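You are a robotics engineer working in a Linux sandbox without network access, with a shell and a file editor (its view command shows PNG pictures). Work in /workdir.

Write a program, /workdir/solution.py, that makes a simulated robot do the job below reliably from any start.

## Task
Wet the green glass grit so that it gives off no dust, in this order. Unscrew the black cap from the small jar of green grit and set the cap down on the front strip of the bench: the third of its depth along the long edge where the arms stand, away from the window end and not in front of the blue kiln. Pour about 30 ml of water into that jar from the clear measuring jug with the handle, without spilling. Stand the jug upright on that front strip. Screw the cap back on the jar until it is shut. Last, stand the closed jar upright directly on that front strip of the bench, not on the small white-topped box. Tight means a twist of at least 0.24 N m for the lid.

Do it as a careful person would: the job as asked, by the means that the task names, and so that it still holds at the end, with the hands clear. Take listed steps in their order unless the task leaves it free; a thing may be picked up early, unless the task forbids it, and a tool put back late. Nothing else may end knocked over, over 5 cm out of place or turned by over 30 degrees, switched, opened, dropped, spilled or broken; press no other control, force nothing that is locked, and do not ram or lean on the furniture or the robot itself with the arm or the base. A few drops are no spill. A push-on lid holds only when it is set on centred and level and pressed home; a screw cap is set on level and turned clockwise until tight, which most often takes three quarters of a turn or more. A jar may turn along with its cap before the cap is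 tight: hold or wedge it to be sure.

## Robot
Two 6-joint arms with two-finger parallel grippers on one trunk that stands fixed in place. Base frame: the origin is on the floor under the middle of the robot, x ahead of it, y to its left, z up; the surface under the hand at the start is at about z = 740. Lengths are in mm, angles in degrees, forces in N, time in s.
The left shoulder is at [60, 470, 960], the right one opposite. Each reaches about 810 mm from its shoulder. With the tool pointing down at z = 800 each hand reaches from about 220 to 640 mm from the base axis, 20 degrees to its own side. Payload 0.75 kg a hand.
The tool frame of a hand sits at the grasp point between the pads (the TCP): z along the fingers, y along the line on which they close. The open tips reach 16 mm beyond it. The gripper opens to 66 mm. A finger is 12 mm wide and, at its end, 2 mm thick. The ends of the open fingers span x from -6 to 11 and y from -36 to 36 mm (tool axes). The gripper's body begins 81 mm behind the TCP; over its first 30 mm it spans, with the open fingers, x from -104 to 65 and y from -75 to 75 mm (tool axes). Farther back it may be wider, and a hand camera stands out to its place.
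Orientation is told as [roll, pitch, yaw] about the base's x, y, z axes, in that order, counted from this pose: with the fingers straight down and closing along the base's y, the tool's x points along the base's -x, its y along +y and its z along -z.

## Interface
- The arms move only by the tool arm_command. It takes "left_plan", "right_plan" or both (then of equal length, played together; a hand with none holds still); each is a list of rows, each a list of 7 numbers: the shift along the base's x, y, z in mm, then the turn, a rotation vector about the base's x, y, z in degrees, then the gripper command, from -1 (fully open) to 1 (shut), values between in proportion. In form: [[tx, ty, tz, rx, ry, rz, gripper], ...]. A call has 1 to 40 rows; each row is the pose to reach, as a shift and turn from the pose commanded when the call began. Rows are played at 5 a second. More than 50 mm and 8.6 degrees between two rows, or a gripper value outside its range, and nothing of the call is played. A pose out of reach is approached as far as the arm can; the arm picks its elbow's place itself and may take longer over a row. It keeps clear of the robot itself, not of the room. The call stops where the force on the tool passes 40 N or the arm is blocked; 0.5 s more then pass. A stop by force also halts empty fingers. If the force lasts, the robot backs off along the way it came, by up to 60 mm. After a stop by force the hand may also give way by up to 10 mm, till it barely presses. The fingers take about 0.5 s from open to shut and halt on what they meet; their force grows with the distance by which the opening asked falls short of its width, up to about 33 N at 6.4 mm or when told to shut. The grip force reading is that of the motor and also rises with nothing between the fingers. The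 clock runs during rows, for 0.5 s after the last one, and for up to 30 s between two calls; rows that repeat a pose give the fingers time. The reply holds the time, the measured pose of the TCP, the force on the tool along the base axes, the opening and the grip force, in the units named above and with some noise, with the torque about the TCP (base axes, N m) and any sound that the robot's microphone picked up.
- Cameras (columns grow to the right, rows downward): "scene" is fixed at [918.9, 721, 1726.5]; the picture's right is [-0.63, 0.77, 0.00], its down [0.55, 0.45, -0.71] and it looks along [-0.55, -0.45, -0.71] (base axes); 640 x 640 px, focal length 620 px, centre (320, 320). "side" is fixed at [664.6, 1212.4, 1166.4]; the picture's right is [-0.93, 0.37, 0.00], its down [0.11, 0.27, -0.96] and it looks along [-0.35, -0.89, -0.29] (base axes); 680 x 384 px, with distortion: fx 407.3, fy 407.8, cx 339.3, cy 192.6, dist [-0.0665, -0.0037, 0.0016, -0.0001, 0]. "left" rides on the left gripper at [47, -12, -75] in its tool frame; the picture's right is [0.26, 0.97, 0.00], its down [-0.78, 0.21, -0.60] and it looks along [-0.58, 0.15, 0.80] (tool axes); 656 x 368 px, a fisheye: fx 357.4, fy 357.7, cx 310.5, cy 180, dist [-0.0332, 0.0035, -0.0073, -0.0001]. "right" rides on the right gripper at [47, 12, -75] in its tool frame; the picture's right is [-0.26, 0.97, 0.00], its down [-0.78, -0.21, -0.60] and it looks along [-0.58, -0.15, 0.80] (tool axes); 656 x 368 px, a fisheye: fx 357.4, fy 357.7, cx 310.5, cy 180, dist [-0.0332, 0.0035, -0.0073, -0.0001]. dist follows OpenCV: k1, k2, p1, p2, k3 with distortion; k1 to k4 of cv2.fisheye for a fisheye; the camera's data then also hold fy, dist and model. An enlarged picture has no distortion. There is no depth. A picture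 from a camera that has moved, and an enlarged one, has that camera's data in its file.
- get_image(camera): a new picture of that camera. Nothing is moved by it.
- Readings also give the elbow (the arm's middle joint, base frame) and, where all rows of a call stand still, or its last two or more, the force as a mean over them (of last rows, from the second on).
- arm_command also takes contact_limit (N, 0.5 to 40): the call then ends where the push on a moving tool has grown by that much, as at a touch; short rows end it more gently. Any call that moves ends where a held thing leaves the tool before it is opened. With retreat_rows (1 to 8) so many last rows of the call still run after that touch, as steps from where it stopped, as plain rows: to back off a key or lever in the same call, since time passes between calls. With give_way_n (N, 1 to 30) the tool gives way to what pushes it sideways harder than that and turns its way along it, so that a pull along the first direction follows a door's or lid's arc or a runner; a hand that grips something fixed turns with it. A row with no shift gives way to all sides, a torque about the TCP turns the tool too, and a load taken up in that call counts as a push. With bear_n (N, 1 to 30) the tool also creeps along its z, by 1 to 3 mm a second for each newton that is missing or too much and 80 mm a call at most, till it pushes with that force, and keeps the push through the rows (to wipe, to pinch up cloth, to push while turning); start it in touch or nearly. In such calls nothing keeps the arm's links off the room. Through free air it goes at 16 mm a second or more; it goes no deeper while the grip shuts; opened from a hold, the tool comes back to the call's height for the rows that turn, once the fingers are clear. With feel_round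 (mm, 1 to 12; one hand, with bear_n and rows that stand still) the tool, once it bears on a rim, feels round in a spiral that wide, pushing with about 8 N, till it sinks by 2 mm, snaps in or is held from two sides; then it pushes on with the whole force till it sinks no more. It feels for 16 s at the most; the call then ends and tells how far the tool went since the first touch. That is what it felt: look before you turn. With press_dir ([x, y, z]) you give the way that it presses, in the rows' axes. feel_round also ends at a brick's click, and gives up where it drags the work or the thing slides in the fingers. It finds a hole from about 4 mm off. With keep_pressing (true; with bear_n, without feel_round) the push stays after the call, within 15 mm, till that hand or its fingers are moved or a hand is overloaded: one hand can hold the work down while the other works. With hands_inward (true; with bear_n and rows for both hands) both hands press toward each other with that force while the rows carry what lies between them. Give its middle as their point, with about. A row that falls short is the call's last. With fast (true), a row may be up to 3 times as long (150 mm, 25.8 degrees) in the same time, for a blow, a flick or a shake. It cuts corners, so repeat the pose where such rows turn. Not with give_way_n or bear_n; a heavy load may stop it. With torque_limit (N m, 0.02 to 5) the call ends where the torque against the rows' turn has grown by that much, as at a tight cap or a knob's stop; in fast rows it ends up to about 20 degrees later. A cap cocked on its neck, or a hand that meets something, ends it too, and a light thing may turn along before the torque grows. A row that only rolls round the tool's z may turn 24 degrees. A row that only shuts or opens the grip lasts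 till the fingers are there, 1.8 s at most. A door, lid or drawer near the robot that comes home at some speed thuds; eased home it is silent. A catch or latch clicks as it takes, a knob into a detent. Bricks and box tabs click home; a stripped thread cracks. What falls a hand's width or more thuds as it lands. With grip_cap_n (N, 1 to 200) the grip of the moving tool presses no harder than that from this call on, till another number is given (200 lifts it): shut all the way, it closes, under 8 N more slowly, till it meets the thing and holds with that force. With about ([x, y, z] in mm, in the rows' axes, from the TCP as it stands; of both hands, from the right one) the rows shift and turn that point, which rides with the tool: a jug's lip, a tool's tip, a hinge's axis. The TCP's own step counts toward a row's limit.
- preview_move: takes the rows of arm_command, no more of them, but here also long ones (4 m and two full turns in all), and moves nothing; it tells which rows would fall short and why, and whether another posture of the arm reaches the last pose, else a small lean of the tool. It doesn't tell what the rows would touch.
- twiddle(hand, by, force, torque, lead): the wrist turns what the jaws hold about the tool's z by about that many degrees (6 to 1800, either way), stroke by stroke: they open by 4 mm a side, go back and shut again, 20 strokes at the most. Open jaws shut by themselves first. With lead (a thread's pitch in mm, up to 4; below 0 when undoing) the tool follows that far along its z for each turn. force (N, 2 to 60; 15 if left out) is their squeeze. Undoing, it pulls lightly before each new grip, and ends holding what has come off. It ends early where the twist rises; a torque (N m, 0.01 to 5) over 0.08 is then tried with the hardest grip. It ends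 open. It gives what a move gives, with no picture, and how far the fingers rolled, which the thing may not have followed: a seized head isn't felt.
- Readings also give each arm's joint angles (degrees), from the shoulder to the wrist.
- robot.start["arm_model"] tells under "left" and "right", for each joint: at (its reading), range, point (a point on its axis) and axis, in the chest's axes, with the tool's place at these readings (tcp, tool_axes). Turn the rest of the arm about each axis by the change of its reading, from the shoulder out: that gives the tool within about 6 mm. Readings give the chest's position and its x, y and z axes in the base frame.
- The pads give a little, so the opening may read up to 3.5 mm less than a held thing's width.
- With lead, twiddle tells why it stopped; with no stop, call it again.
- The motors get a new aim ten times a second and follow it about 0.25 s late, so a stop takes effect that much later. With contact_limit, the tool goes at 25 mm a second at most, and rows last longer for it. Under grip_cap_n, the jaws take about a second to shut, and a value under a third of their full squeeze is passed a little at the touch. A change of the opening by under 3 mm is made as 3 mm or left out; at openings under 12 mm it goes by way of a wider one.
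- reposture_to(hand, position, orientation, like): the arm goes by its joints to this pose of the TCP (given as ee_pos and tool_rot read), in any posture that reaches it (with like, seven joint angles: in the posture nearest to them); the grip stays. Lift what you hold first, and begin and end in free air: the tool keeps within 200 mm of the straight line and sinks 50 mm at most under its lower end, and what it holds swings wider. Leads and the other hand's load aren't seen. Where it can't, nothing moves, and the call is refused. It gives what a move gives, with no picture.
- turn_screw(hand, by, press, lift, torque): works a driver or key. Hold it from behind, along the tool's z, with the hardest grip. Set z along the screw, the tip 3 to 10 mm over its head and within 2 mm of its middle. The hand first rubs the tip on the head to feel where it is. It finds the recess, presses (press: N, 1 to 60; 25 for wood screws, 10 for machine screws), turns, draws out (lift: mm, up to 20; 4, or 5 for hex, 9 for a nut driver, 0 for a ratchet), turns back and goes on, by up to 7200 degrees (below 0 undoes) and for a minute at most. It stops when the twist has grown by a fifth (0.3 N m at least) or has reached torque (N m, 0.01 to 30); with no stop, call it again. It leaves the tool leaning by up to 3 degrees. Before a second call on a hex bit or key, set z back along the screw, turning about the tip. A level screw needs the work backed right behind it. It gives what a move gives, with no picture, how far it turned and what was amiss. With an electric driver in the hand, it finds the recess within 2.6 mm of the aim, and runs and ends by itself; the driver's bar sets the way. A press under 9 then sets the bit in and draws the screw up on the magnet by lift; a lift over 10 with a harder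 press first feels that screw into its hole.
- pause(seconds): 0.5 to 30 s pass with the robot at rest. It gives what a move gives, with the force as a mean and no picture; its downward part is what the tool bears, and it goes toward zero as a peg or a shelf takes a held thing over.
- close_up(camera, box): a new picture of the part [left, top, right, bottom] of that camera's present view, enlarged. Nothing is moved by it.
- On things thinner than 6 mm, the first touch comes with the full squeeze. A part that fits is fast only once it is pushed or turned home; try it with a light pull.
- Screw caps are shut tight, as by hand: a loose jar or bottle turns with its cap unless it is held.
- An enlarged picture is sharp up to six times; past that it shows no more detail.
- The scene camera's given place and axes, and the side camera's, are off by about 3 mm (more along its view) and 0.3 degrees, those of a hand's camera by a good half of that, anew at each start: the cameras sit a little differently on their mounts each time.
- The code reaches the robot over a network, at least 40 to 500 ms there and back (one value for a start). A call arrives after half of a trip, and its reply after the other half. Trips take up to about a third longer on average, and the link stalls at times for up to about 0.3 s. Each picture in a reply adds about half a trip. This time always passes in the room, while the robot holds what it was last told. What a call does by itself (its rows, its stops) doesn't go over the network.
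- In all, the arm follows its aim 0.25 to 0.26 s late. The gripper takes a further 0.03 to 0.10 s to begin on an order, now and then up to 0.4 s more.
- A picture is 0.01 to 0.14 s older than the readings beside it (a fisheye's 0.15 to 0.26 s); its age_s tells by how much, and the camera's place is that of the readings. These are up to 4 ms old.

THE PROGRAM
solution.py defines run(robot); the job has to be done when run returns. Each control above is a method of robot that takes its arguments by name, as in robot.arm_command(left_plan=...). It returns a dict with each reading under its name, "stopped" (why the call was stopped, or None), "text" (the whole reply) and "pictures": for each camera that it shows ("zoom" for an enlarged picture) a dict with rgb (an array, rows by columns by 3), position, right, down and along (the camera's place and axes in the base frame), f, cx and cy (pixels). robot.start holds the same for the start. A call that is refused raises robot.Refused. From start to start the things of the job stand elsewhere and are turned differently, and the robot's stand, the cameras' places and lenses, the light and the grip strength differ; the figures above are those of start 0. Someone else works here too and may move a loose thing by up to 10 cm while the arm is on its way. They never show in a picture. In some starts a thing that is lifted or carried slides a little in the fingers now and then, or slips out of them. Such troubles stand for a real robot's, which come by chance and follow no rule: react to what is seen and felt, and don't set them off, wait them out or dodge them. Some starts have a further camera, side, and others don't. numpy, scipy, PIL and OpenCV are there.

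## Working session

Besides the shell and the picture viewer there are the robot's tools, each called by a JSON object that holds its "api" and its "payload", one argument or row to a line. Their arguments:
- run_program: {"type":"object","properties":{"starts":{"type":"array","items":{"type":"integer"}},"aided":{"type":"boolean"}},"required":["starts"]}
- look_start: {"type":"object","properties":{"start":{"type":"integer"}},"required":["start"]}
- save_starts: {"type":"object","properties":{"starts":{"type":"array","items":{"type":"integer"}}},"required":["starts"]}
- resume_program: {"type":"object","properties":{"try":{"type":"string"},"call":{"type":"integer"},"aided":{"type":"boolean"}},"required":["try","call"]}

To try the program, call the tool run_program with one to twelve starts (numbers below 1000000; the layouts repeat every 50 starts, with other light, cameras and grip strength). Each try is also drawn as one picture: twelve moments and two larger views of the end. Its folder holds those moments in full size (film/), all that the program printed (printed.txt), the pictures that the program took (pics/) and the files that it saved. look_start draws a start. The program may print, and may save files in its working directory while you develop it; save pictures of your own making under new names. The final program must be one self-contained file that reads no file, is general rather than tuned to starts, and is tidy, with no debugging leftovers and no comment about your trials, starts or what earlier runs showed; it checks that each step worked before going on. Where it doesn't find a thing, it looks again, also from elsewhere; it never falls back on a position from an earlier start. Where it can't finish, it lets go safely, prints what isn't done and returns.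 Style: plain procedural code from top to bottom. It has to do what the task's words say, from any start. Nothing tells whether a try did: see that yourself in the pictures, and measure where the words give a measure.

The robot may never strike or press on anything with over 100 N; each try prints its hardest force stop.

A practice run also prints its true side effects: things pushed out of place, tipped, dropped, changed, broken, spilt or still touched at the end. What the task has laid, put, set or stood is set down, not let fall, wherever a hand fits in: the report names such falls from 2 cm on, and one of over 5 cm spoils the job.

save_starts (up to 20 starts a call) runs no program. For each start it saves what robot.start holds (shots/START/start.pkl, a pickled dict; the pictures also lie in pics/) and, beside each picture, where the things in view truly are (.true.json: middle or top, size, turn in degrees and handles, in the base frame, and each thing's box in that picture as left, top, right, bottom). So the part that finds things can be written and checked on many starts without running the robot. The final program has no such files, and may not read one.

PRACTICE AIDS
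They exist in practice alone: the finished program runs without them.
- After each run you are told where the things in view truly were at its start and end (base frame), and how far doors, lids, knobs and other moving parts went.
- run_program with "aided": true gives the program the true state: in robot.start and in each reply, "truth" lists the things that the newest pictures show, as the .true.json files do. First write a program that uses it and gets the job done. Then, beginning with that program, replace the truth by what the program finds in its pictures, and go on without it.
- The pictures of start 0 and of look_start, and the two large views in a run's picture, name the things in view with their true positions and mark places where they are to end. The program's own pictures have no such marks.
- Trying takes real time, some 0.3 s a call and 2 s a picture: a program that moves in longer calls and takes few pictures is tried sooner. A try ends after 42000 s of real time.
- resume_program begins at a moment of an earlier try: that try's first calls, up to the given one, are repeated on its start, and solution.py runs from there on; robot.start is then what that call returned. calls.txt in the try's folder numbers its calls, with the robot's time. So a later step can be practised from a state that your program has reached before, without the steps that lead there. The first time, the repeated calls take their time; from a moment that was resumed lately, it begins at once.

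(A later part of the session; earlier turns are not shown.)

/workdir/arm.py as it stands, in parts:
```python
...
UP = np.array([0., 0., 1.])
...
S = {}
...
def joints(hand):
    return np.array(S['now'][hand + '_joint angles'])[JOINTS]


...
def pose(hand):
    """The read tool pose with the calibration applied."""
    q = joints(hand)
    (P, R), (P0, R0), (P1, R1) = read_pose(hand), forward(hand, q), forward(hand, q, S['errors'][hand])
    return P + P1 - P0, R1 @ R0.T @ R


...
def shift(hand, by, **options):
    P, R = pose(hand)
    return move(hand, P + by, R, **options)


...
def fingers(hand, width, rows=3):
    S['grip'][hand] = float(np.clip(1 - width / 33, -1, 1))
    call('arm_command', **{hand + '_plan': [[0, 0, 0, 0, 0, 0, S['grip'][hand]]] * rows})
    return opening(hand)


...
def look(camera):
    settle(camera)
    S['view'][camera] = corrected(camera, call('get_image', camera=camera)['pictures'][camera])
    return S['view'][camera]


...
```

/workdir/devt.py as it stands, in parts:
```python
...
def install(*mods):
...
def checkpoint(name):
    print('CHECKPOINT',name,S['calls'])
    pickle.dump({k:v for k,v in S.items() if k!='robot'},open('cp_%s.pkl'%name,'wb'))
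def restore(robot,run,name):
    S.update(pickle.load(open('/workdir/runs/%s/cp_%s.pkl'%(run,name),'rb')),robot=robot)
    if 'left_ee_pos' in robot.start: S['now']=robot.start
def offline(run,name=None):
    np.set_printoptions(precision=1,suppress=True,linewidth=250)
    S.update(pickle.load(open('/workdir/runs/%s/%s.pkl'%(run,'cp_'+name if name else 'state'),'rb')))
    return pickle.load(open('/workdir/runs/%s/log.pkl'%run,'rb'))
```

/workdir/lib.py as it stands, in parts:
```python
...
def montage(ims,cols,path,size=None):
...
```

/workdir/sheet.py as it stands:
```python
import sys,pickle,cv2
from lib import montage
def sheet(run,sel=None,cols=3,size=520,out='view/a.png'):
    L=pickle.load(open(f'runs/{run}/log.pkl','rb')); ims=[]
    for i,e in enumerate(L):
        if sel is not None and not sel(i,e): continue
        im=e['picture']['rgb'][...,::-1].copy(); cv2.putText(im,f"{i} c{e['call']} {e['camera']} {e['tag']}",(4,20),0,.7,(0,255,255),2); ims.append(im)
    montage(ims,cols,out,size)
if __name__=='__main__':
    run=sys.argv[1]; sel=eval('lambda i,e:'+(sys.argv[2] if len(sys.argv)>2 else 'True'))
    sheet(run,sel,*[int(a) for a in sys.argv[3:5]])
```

View /workdir/view/a.png

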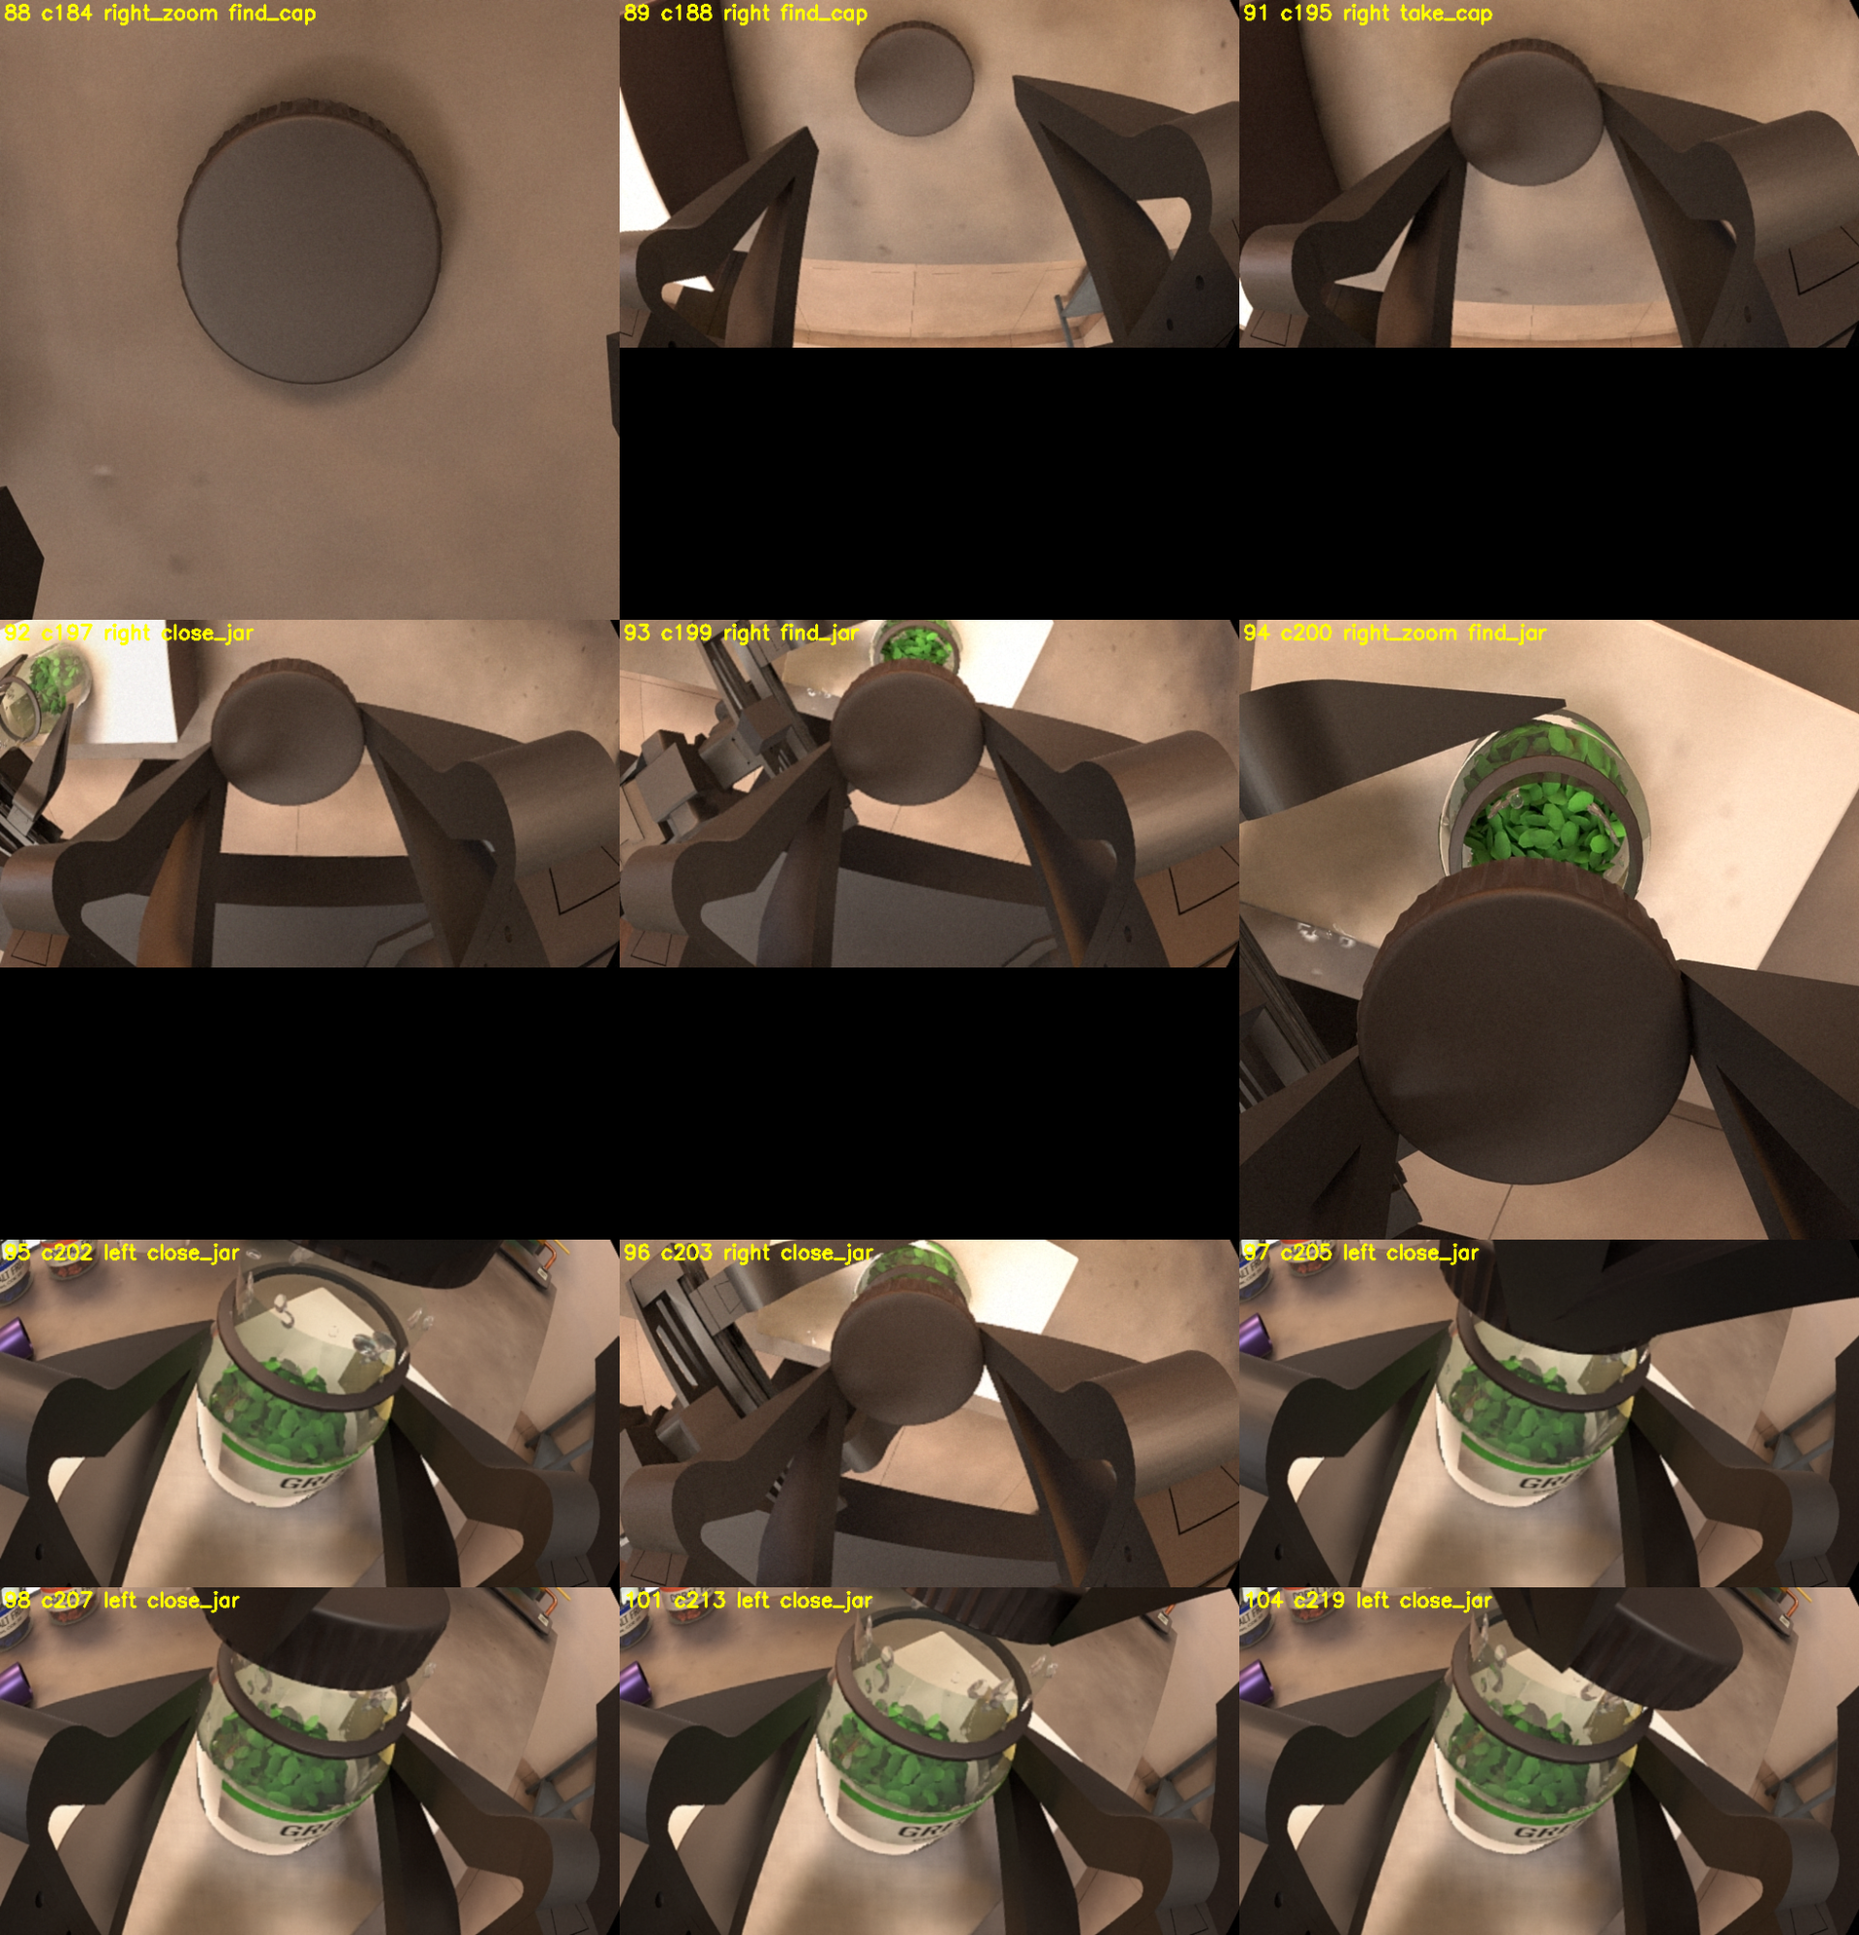

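```bash
cd /workdir && cat > solution.py <<'EOF'
import sys; sys.path.insert(0,'/workdir')
import arm, see, job0, devt
from arm import *
def body():
    call=arm.call; look=arm.look
    jar=S['jar']; R=pose('right')[1]
    shift('right',-13*UP,step=5); look('left')
    r=call('arm_command',right_plan=[[0,0,0,0,0,0,1]]*10,bear_n=6,feel_round=7)
    print(r['text']); look('left'); look('right')
    devt.checkpoint('felt')
    for k in range(4):
        r=call('arm_command',right_plan=[[0,0,0,0,0,-8*(i+1),1] for i in range(10)],bear_n=4,torque_limit=.3); look('left')
def run(robot):
    devt.restore(robot,'016_start0','over'); devt.install(see,job0); devt.dev(body)
EOF
```

```text
(no output)
```

{"api": "resume_program", "payload": {
  "try": "016_start0",
  "call": 203,
  "aided": true
}}

```text
start 0: the program ran to its end; ended at 259 s after 13 calls; force stops 0; side effects: frit jar green is still touched; frit jar green/cap is still touched; picture: runs/017_start0/film.png
truly, at the start (base frame, mm): green frit jar middle [380.0, -100.0, 842.0], turned -90.0 degrees; lid middle [380.0, -100.0, 876.0], turned -90.0 degrees; bench front strip top [400.0, 200.0, 740.0], turned -90.0 degrees; measuring jug middle [354.0, 216.0, 812.0], turned -63.0 degrees; dark lens box middle [380.0, -100.0, 773.0], turned -90.0 degrees; ultraviolet lamp slider middle [555.0, 21.0, 769.0], slid to -0.0 (shut 0.0, open 8.0); ultraviolet hand lamp middle [555.0, 23.0, 754.0], turned -90.0 degrees
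truly, at the end (base frame, mm): green frit jar middle [380.0, -101.0, 842.0], turned -91.0 degrees; lid middle [380.0, -100.0, 880.0], turned -84.0 degrees; bench front strip top [400.0, 200.0, 740.0], turned -90.0 degrees; measuring jug middle [434.0, 177.0, 812.0], turned 57.0 degrees; dark lens box middle [381.0, -101.0, 773.0], turned -90.0 degrees; ultraviolet lamp slider middle [555.0, 21.0, 769.0], slid to -0.0 (shut 0.0, open 8.0); ultraviolet hand lamp middle [555.0, 23.0, 754.0], turned -90.0 degrees; lid middle [635.0, -95.0, 810.0], turned -90.0 degrees; coral frit jar middle [635.0, -95.0, 776.0], turned -90.0 degrees; quench jar middle [625.0, -180.0, 790.0], turned -90.0 degrees; lid middle [650.0, -30.0, 810.0], turned -90.0 degrees; cobalt frit jar middle [650.0, -30.0, 776.0], turned -90.0 degrees; scrap glass tin middle [600.0, -285.0, 770.0], turned -90.0 degrees; frit dish middle [685.0, 55.0, 753.0], turned -90.0 degrees; lighter button middle [555.0, 287.0, 761.0], slid to -0.0 (shut 0.0, open 6.0); tweezer arm middle [612.0, 253.0, 748.0], turned to -0.0 degrees (shut 0.0, open 5.0)
truly, parts that move: ultraviolet lamp slider slides from 0 (shut) to 8 (open) mm: -0 at the start, -0 to -0 on the way, -0 at the end; lighter button slides from 0 (shut) to 6 (open) mm: -0 at the start, -0 to -0 on the way, -0 at the end; tweezer arm turns from 0 (shut) to 5 (open) degrees: -0 at the start, -0 to -0 on the way, -0 at the end; kiln door turns from 0 (shut) to 92 (open) degrees: 0 at the start, 0 to 0 on the way, 0 at the end; kiln rod flap turns from 0 (shut) to 120 (open) degrees: -0 at the start, -0 to -0 on the way, -0 at the end; top drawer slides from 0 (shut) to 290 (open) mm: 0 at the start, 0 to 0 on the way, 0 at the end
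```

```bash
cd /workdir && cat runs/017_start0/out.txt; python3 sheet.py 017_start0 'True' 3 640
```

```text
204 229.4 r move<shift             [ 385.1 -102.1  898.9] q [  49.    30.8   76.6   -1.5   73.5 -169.9] F [2.5, -0.1, 5.9] [-0.27, 0.31, 0.04] o 42.3
         true  jar [384, -101, 843, -90, 0]  lid [387, -100, 887, -125, 0]  jug [434, 177, 812, 57, 0]  box [380, -100, 773, -90, 0]
206 247.1 r body<dev               [ 381.1 -102.2  891.3] q [  49.3   30.    79.4   -1.4   70.3 -169.7] F [-3.0, 0.2, 12.0] [-0.15, 0.2, -0.05] o 42.3
   >> ['the right tool went since the first touch: [-3.9, -0.5, -5.9]']
         true  jar [381, -101, 841, -91, 0]  lid [383, -100, 880, -124, 9]
t: 247.1
left_ee_pos: [382.1, -99.9, 833.4]
left_tool_rot: [-1.4, 66.2, 127.7]
left_wrist_force: [-0.8, 0.3, 1.6]
left_mean force: [-0.96, 1.2, 2.08]
left_wrist_torque: [0.0, 0.07, -0.11]
left_opening: 49.3
left_grip_force: 32.8
left_joint angles: [64.2, 46.8, 0.0, 87.2, 33.0, -23.1, 154.0]
left_elbow: [172.9, 236.1, 1122.2]
right_ee_pos: [380.1, -105.3, 890.3]
right_tool_rot: [1.3, 0.5, -140.6]
right_wrist_force: [-3.0, 0.2, 12.0]
right_mean force: [0.69, 3.01, 10.4]
right_wrist_torque: [-0.15, 0.2, -0.05]
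right_opening: 42.3
right_grip_force: 32.9
right_joint angles: [49.3, 30.0, 0.0, 79.4, -1.4, 70.3, -169.7]
right_elbow: [192.0, -316.9, 1190.0]
right joints allow a turn about the tool's z of: [340.0, 0.0]
the right tool went since the first touch: [-3.9, -0.5, -5.9]
chest position: [-0.0, 0.1, 960.0]
chest axes: [[1.0, 0.0, 0.0002], [0.0, 1.0, 0.0], [-0.0002, 0.0, 1.0]]
CHECKPOINT felt 208
209 250.5 r body<dev               [ 378.3 -101.7  891.8] q [ 49.   30.7  78.1   0.1  71.5 -91.9] F [-1.8, 3.5, 10.3] [-0.3, -0.04, 0.15] o 42.3
         true  lid [381, -102, 881, 158, 10]
211 253.3 r body<dev               [ 379.5 -102.3  891.9] q [ 48.   30.6  78.3   1.4  71.  -12.8] F [11.4, 14.9, 13.1] [-0.47, 0.22, 0.18] o 42.3
         true  jar [380, -102, 842, -91, 3]  lid [379, -105, 881, 77, 10]
213 256.1 r body<dev               [ 380.6 -102.4  891. ] q [47.8 29.6 80.2  1.  69.2 67.4] F [11.5, 12.6, 9.7] [-0.18, 0.55, 0.07] o 42.3
         true  jar [379, -102, 842, -91, 1]  lid [378, -103, 880, -3, 7]
215 258.9 r body<dev               [ 380.9 -102.7  890.7] q [ 48.9  29.5  80.5  -1.   69.3 149.5] F [-9.3, -11.0, 2.6] [0.51, -0.16, 0.04] o 42.3
         true  lid [380, -101, 880, -83, 5]
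```

View /workdir/view/a.png

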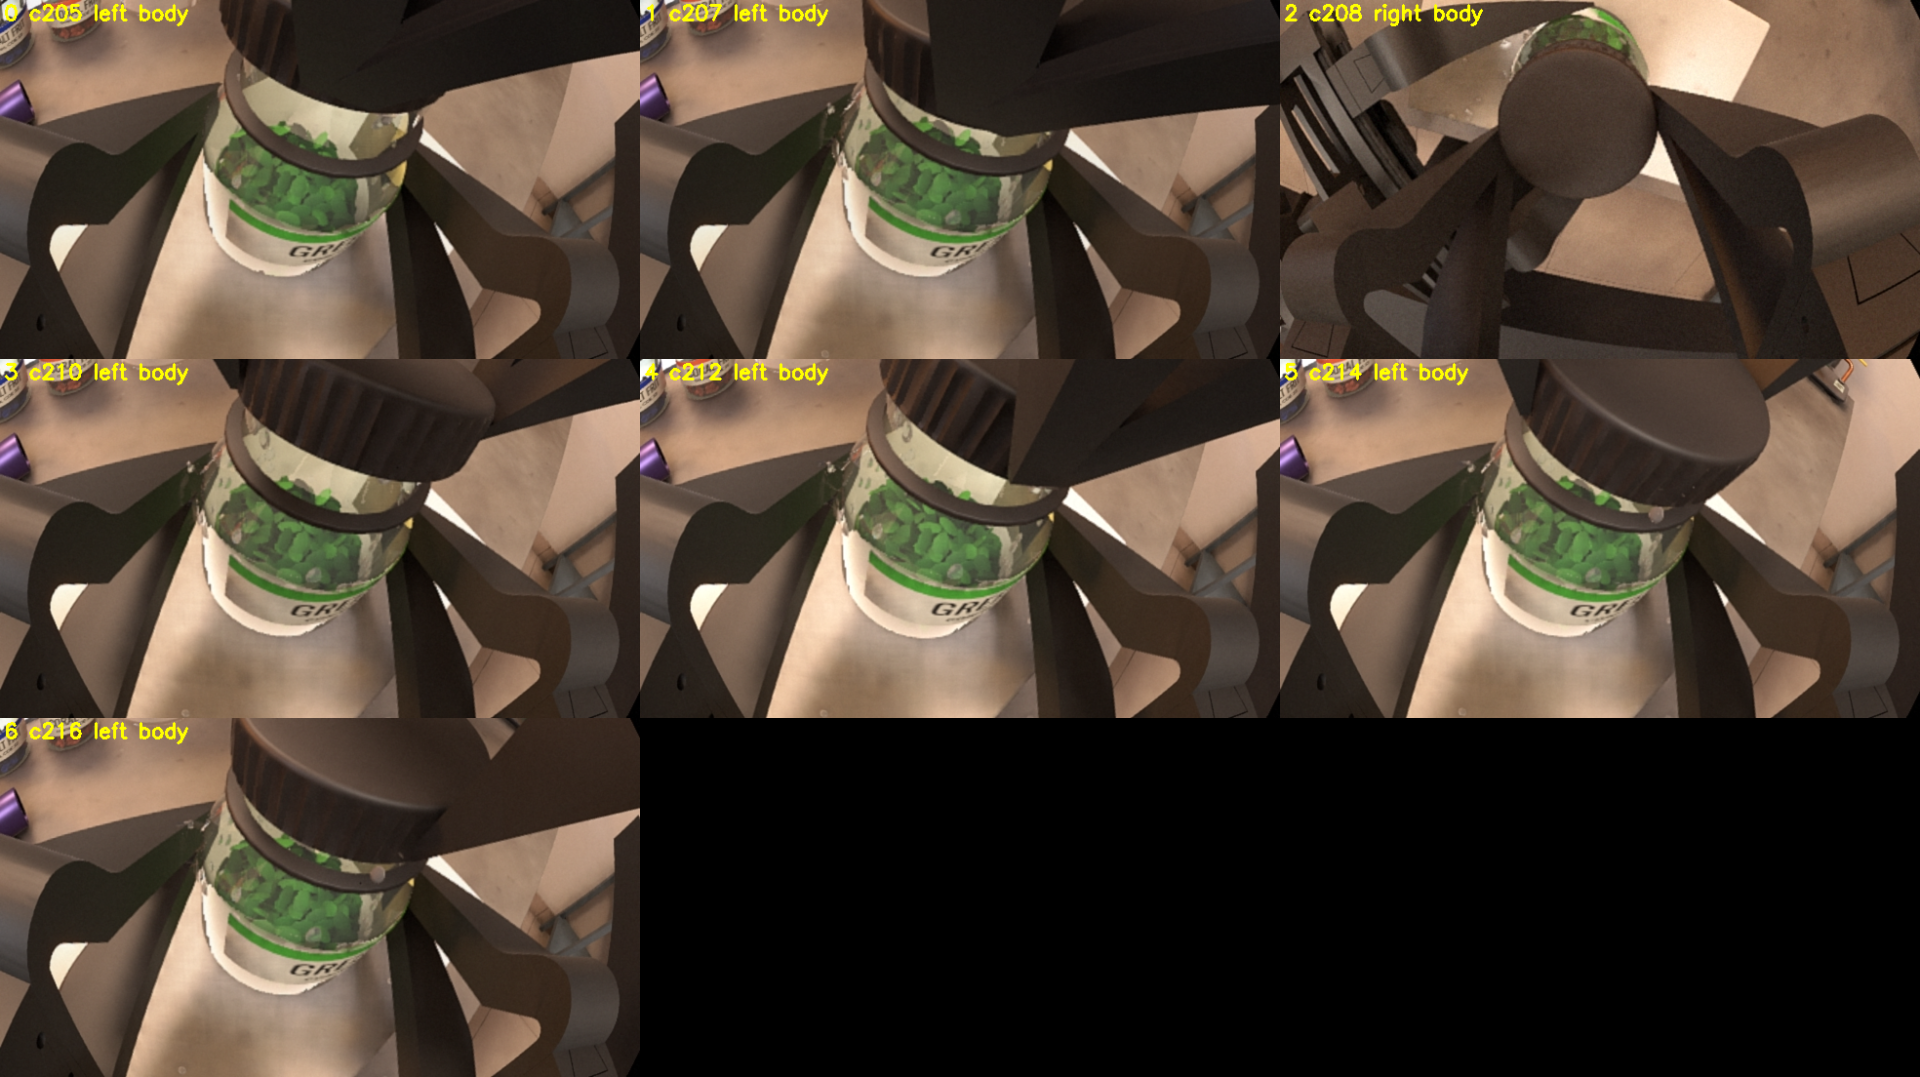

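```bash
cd /workdir && cat > solution.py <<'EOF'
import sys; sys.path.insert(0,'/workdir')
import arm, see, job0, devt
from arm import *
def body():
    call=arm.call; look=arm.look
    fingers('right',56); look('left'); look('right')
    r=call('twiddle',hand='right',by=720,force=15,torque=.35,lead=4); print(r['text']); look('left'); look('right')
    r=call('twiddle',hand='right',by=360,force=15,torque=.35,lead=4); look('left'); look('right')
def run(robot):
    devt.restore(robot,'017_start0','felt'); devt.install(see,job0); devt.dev(body)
EOF
```

```text
(no output)
```

{"api": "resume_program", "payload": {
  "try": "017_start0",
  "call": 208,
  "aided": true
}}

```text
start 0: the program ran to its end; ended at 276 s after 9 calls; force stops 0; side effects: frit jar green is still touched; frit jar green/cap was dropped, not set down; picture: runs/018_start0/film.png
truly, at the start (base frame, mm): green frit jar middle [380.0, -100.0, 842.0], turned -90.0 degrees; lid middle [380.0, -100.0, 876.0], turned -90.0 degrees; bench front strip top [400.0, 200.0, 740.0], turned -90.0 degrees; measuring jug middle [354.0, 216.0, 812.0], turned -63.0 degrees; dark lens box middle [380.0, -100.0, 773.0], turned -90.0 degrees; ultraviolet lamp slider middle [555.0, 21.0, 769.0], slid to -0.0 (shut 0.0, open 8.0); ultraviolet hand lamp middle [555.0, 23.0, 754.0], turned -90.0 degrees
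truly, at the end (base frame, mm): green frit jar middle [401.0, -90.0, 845.0], turned -89.0 degrees; lid middle [-64.0, -163.0, 68.0], turned 1.0 degrees; bench front strip top [400.0, 200.0, 740.0], turned -90.0 degrees; measuring jug middle [434.0, 177.0, 812.0], turned 57.0 degrees; dark lens box middle [381.0, -100.0, 773.0], turned -90.0 degrees; ultraviolet lamp slider middle [555.0, 21.0, 769.0], slid to -0.0 (shut 0.0, open 8.0); ultraviolet hand lamp middle [555.0, 23.0, 754.0], turned -90.0 degrees; lid middle [635.0, -95.0, 810.0], turned -90.0 degrees; coral frit jar middle [635.0, -95.0, 776.0], turned -90.0 degrees; quench jar middle [625.0, -180.0, 790.0], turned -90.0 degrees; lid middle [650.0, -30.0, 810.0], turned -90.0 degrees; cobalt frit jar middle [650.0, -30.0, 776.0], turned -90.0 degrees; scrap glass tin middle [600.0, -285.0, 770.0], turned -90.0 degrees; frit dish middle [685.0, 55.0, 753.0], turned -90.0 degrees; tweezer arm middle [612.0, 253.0, 748.0], turned to -0.0 degrees (shut 0.0, open 5.0); lighter button middle [555.0, 287.0, 761.0], slid to -0.0 (shut 0.0, open 6.0)
truly, parts that move: ultraviolet lamp slider slides from 0 (shut) to 8 (open) mm: -0 at the start, -0 to -0 on the way, -0 at the end; lighter button slides from 0 (shut) to 6 (open) mm: -0 at the start, -0 to -0 on the way, -0 at the end; tweezer arm turns from 0 (shut) to 5 (open) degrees: -0 at the start, -0 to -0 on the way, -0 at the end
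```

```bash
cd /workdir; cat runs/018_start0/out.txt; python3 sheet.py 018_start0 'True' 3 640
```

```text
209 249.1 r fingers<body           [ 381.5 -104.9  883.4] q [  49.    30.9   79.6   -1.4   70.2 -169.9] F [1.7, 2.2, 5.0] [-0.24, 0.11, -0.07] o 55.6
         true  jar [381, -101, 842, -91, 0]  lid [366, -108, 875, -172, 55]  jug [434, 177, 812, 57, 0]  box [381, -100, 773, -90, 0]
212 272.1 r body<dev               [ 370.  -102.4  883.7] q [  50.    30.    80.9   -0.6   69.5 -109.4] F [-0.3, 0.0, 1.2] [-0.36, 0.16, 0.07] o 0.0
   >> ['heard: thud', 'fingers rolled: 27.0', 'strokes: 1', 'stopped: the grip shut on nothing']
         true  jar [401, -91, 845, -89, 11]  lid [-64, -163, 68, 1, 90]
t: 272.1
left_ee_pos: [400.8, -89.2, 834.9]
left_tool_rot: [4.3, 66.3, 136.2]
left_wrist_force: [0.2, -1.5, -1.2]
left_mean force: [0.22, -0.76, -0.71]
left_wrist_torque: [-0.13, -0.23, 0.1]
left_opening: 49.7
left_grip_force: 32.7
left_joint angles: [62.5, 46.7, 0.0, 87.2, 34.2, -23.3, 155.6]
left_elbow: [179.0, 240.0, 1123.1]
right_ee_pos: [370.2, -103.1, 882.8]
right_tool_rot: [0.5, 0.3, 159.6]
right_wrist_force: [-0.3, 0.0, 1.2]
right_mean force: [0.07, 0.56, 1.22]
right_wrist_torque: [-0.36, 0.16, 0.07]
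right_opening: 0.0
right_grip_force: 16.2
right_joint angles: [50.0, 30.0, 0.0, 80.9, -0.6, 69.5, -109.4]
right_elbow: [190.1, -315.1, 1190.0]
chest position: [0.2, 0.1, 960.0]
chest axes: [[1.0, 0.0, 0.0], [0.0, 1.0, 0.0], [0.0, 0.0, 1.0]]
heard: thud
fingers rolled: 27.0
strokes: 1
stopped: the grip shut on nothing
215 275.2 r body<dev               [ 370.2 -102.4  883.7] q [  50.    30.    80.9   -0.6   69.4 -109.4] F [-1.2, 0.5, 0.9] [-0.3, 0.11, 0.06] o 0.0
   >> ['fingers rolled: 0.0', 'strokes: 0', 'stopped: the jaws are shut, and hold nothing']
```

View /workdir/view/a.png

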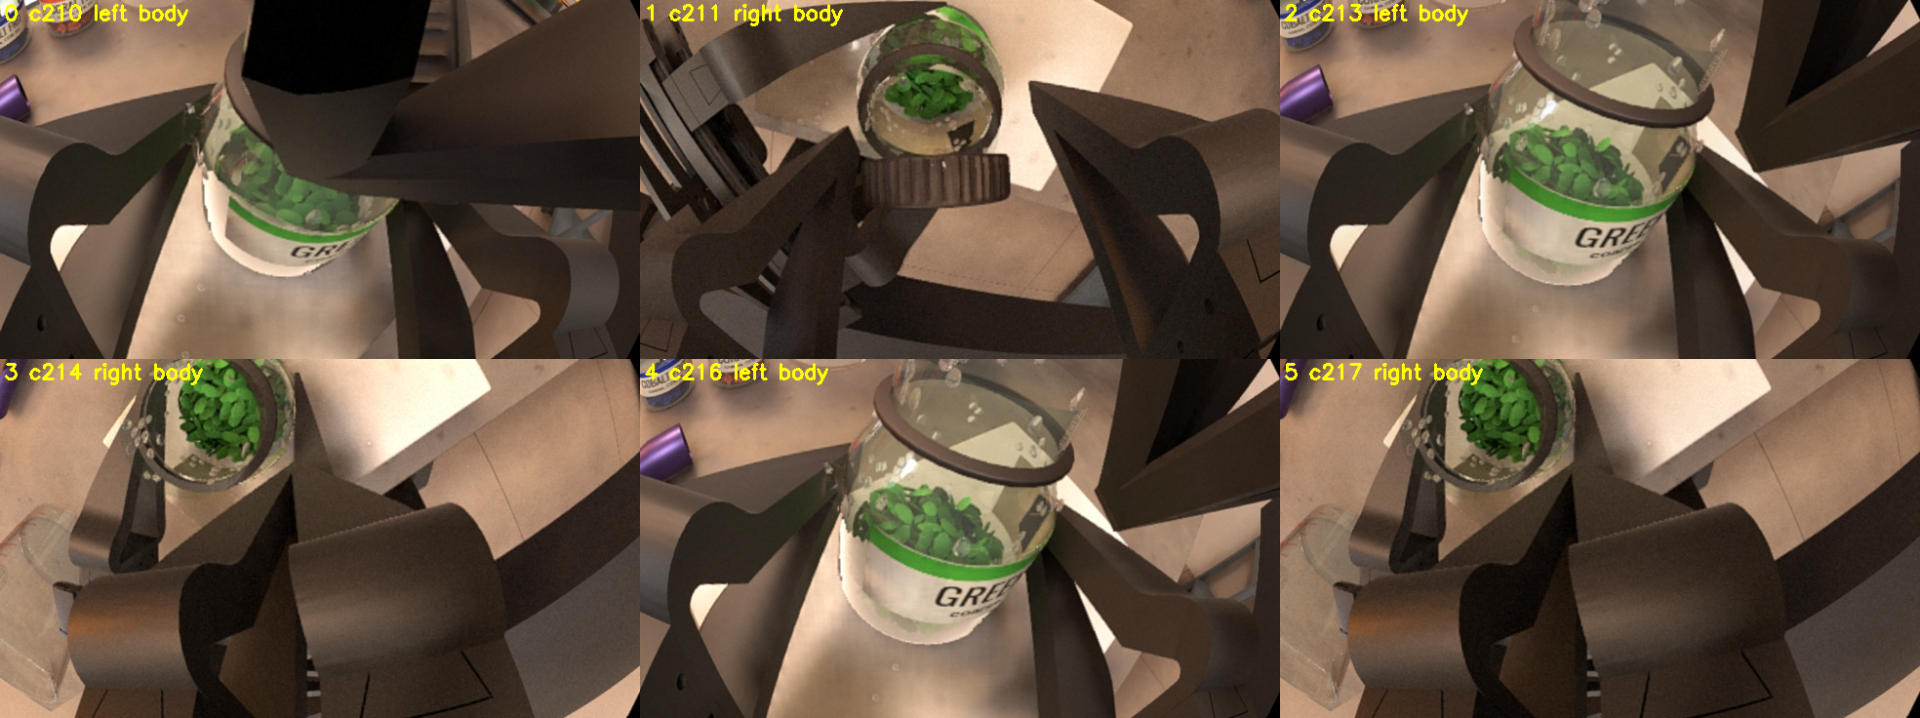

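```bash
cd /workdir
cat > t6.py <<'EOF'
import devt,pickle,cv2
from arm import *
from lib import montage
L=devt.offline('016_start0')
M=pickle.load(open('runs/018_start0/log.pkl','rb'))
ims=[L[95]['picture']['rgb'][0:300,170:500,::-1],M[2]['picture']['rgb'][0:300,170:500,::-1],M[1]['picture']['rgb'][0:220,180:422,::-1],L[28]['picture']['rgb'][0:300,170:500,::-1]]
ims=[np.clip(255*(i/255.)**.7,0,255).astype(np.uint8) for i in ims]
montage(ims,2,'view/a.png',900)
for i,e in enumerate(L):
    print(i,e['call'],e['camera'],e['tag'],e['picture']['rgb'].shape[:2],end=' | ')
EOF
python3 t6.py
```

```text
0 1 scene survey (640, 640) | 1 2 scene_zoom survey (640, 640) | 2 4 right sight_box (368, 656) | 3 5 right find_jar (368, 656) | 4 6 right_zoom find_jar (656, 656) | 5 8 left sight_box (368, 656) | 6 9 scene body (640, 640) | 7 10 scene_zoom body (640, 640) | 8 11 left find_jug (368, 656) | 9 12 left_zoom find_jug (656, 656) | 10 14 left find_jug (368, 656) | 11 15 left_zoom find_jug (656, 656) | 12 18 left ready_jug (368, 656) | 13 19 scene ready_jug (640, 640) | 14 23 left ready_jug (368, 656) | 15 25 left ready_jug (368, 656) | 16 26 scene ready_jug (640, 640) | 17 28 left ready_jug (368, 656) | 18 29 scene ready_jug (640, 640) | 19 38 left find_jug (368, 656) | 20 39 left_zoom find_jug (656, 656) | 21 40 scene body (640, 640) | 22 41 scene_zoom body (640, 640) | 23 44 left sight_box (368, 656) | 24 45 left find_jar (368, 656) | 25 46 left_zoom find_jar (656, 656) | 26 48 left find_jar (368, 656) | 27 49 left_zoom find_jar (656, 656) | 28 54 left hold_jar (368, 656) | 29 55 right find_cap (368, 656) | 30 56 right_zoom find_cap (656, 656) | 31 58 right find_cap (368, 656) | 32 59 right_zoom find_cap (656, 656) | 33 61 right find_cap (368, 656) | 34 62 right_zoom find_cap (656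, 656) | 35 66 right take_cap (368, 656) | 36 67 left open_jar (368, 656) | 37 71 left open_jar (368, 656) | 38 73 left open_jar (368, 656) | 39 75 left open_jar (368, 656) | 40 76 right open_jar (368, 656) | 41 82 right find_cap (368, 656) | 42 83 right_zoom find_cap (656, 656) | 43 89 right sight_box (368, 656) | 44 90 right find_jar (368, 656) | 45 91 right_zoom find_jar (656, 656) | 46 99 left take_jug (368, 656) | 47 100 right take_jug (368, 656) | 48 101 right_zoom take_jug (656, 656) | 49 105 left take_jug (368, 656) | 50 107 left take_jug (368, 656) | 51 108 right take_jug (368, 656) | 52 112 right bring_jug (368, 656) | 53 113 right_zoom bring_jug (656, 656) | 54 114 left bring_jug (368, 656) | 55 116 right bring_jug (368, 656) | 56 117 right_zoom bring_jug (656, 656) | 57 118 scene bring_jug (640, 640) | 58 119 right_zoom pour (656, 656) | 59 121 right_zoom pour (656, 656) | 60 123 right_zoom pour (656, 656) | 61 125 right_zoom pour (656, 656) | 62 127 right_zoom pour (656, 656) | 63 129 right_zoom pour (656, 656) | 64 131 right_zoom pour (656, 656) | 65 133 right_zoom pour (656, 656) | 66 135 right_zoom pour (656, 656) | 67 137 right_zoom pour (656, 656) | 68 139 right_zoom pour (656, 656) | 69 141 right_zoom pour (656, 656) | 70 143 right_zoom pour (656, 656) | 71 145 right_zoom pour (656, 656) | 72 147 right_zoom pour (656, 656) | 73 149 right_zoom pour (656, 656) | 74 151 right_zoom pour (656, 656) | 75 153 right_zoom pour (656, 656) | 76 155 right_zoom pour (656, 656) | 77 161 left return_jug (368, 656) | 78 162 scene return_jug (640, 640) | 79 163 scene_zoom return_jug (640, 640) | 80 166 right return_jug (368, 656) | 81 172 left sight_box (368, 656) | 82 173 left find_jar (368, 656) | 83 174 left_zoom find_jar (656, 656) | 84 176 left find_jar (368, 656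) | 85 177 left_zoom find_jar (656, 656) | 86 181 left hold_jar (368, 656) | 87 183 right find_cap (368, 656) | 88 184 right_zoom find_cap (656, 656) | 89 188 right find_cap (368, 656) | 90 189 right_zoom find_cap (656, 656) | 91 195 right take_cap (368, 656) | 92 197 right close_jar (368, 656) | 93 199 right find_jar (368, 656) | 94 200 right_zoom find_jar (656, 656) | 95 202 left close_jar (368, 656) | 96 203 right close_jar (368, 656) | 97 205 left close_jar (368, 656) | 98 207 left close_jar (368, 656) | 99 209 left close_jar (368, 656) | 100 211 left close_jar (368, 656) | 101 213 left close_jar (368, 656) | 102 215 left close_jar (368, 656) | 103 217 left close_jar (368, 656) | 104 219 left close_jar (368, 656) | 105 221 left close_jar (368, 656) | 106 223 left close_jar (368, 656) | 107 225 left close_jar (368, 656) | 108 227 left close_jar (368, 656) | 
```

View /workdir/view/a.png

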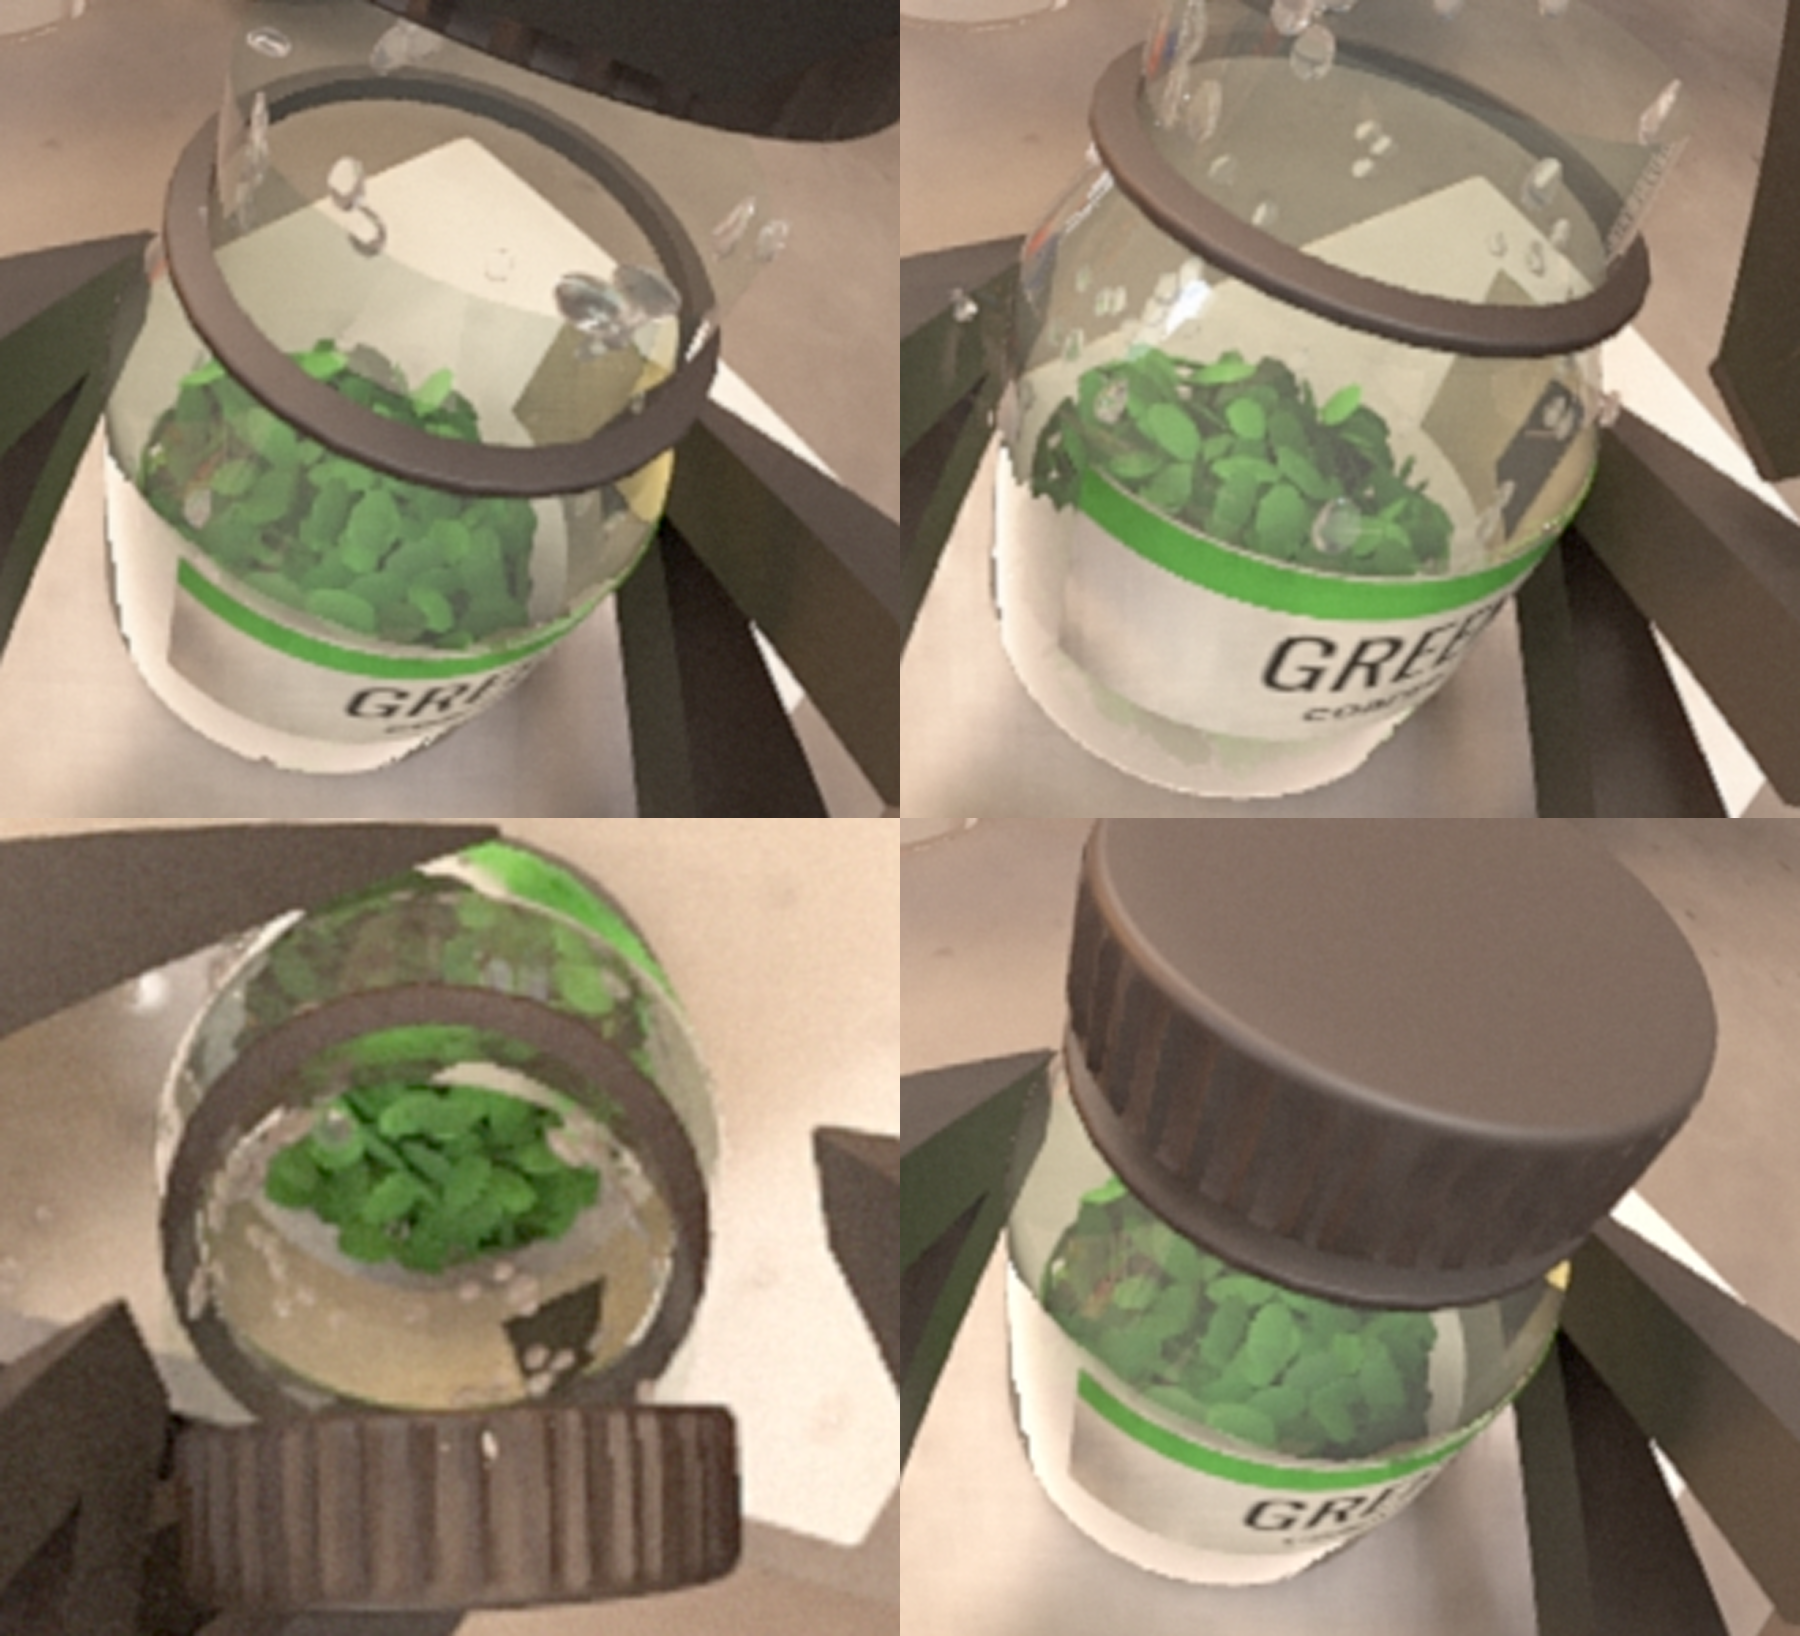

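```bash
cd /workdir && cat > solution.py <<'EOF'
import sys; sys.path.insert(0,'/workdir')
import arm, see, job0, devt
from arm import *
def raw(d,rows=1,**kw):
    r=S['robot'].arm_command(right_plan=[[*(float(x)*(k+1)/rows for x in d),0,0,0,1] for k in range(rows)],**kw); S['now']=r; S['calls']+=1
    return r
def body():
    call=arm.call; look=arm.look
    print(S['now']['right_joint angles'],S['now']['right_ee_pos'])
    P0=pose('right')[0]; q0=joints('right')
    for d in ([1,0,0],[-1,0,0],[0,1,0],[0,-1,0],[0,0,1],[0,0,-1]):
        for k in range(7):
            r=raw(d); print(d,np.round(pose('right')[0]-P0,1),joints('right')-q0,r['right_wrist_force'])
    for k in range(5):
        r=raw([0,0,0]); print(0,np.round(pose('right')[0]-P0,1),joints('right')-q0,r['right_wrist_force'])
    for k in range(4):
        raw([0,0,25],3); r=raw([0,0,-25],6); print('cycle',np.round(pose('right')[0]-P0,1),joints('right')-q0,r['right_wrist_force'])
def run(robot):
    devt.restore(robot,'016_start0','over'); devt.install(see,job0); devt.dev(body)
EOF
```

```text
(no output)
```

{"api": "resume_program", "payload": {
  "try": "016_start0",
  "call": 203,
  "aided": true
}}

```text
start 0: the program ran to its end; ended at 279 s after 55 calls; force stops 0; side effects: frit jar green is still touched; frit jar green/cap is still touched; picture: runs/019_start0/film.png
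truly, at the start (base frame, mm): green frit jar middle [380.0, -100.0, 842.0], turned -90.0 degrees; lid middle [380.0, -100.0, 876.0], turned -90.0 degrees; bench front strip top [400.0, 200.0, 740.0], turned -90.0 degrees; measuring jug middle [354.0, 216.0, 812.0], turned -63.0 degrees; dark lens box middle [380.0, -100.0, 773.0], turned -90.0 degrees; ultraviolet lamp slider middle [555.0, 21.0, 769.0], slid to -0.0 (shut 0.0, open 8.0); ultraviolet hand lamp middle [555.0, 23.0, 754.0], turned -90.0 degrees
truly, at the end (base frame, mm): green frit jar middle [385.0, -101.0, 843.0], turned -90.0 degrees; lid middle [389.0, -101.0, 894.0], turned -125.0 degrees; bench front strip top [400.0, 200.0, 740.0], turned -90.0 degrees; measuring jug middle [434.0, 177.0, 812.0], turned 57.0 degrees; dark lens box middle [380.0, -100.0, 773.0], turned -90.0 degrees; ultraviolet lamp slider middle [555.0, 21.0, 769.0], slid to -0.0 (shut 0.0, open 8.0); ultraviolet hand lamp middle [555.0, 23.0, 754.0], turned -90.0 degrees; lid middle [635.0, -95.0, 810.0], turned -90.0 degrees; coral frit jar middle [635.0, -95.0, 776.0], turned -90.0 degrees; quench jar middle [625.0, -180.0, 790.0], turned -90.0 degrees; lid middle [650.0, -30.0, 810.0], turned -90.0 degrees; cobalt frit jar middle [650.0, -30.0, 776.0], turned -90.0 degrees; scrap glass tin middle [600.0, -285.0, 770.0], turned -90.0 degrees; coral rod end middle [608.0, -285.0, 747.0], turned -84.0 degrees; white rod end middle [624.0, -285.0, 747.0], turned -76.0 degrees; frit dish middle [685.0, 55.0, 753.0], turned -90.0 degrees
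truly, parts that move: ultraviolet lamp slider slides from 0 (shut) to 8 (open) mm: -0 at the start, -0 to -0 on the way, -0 at the end
```

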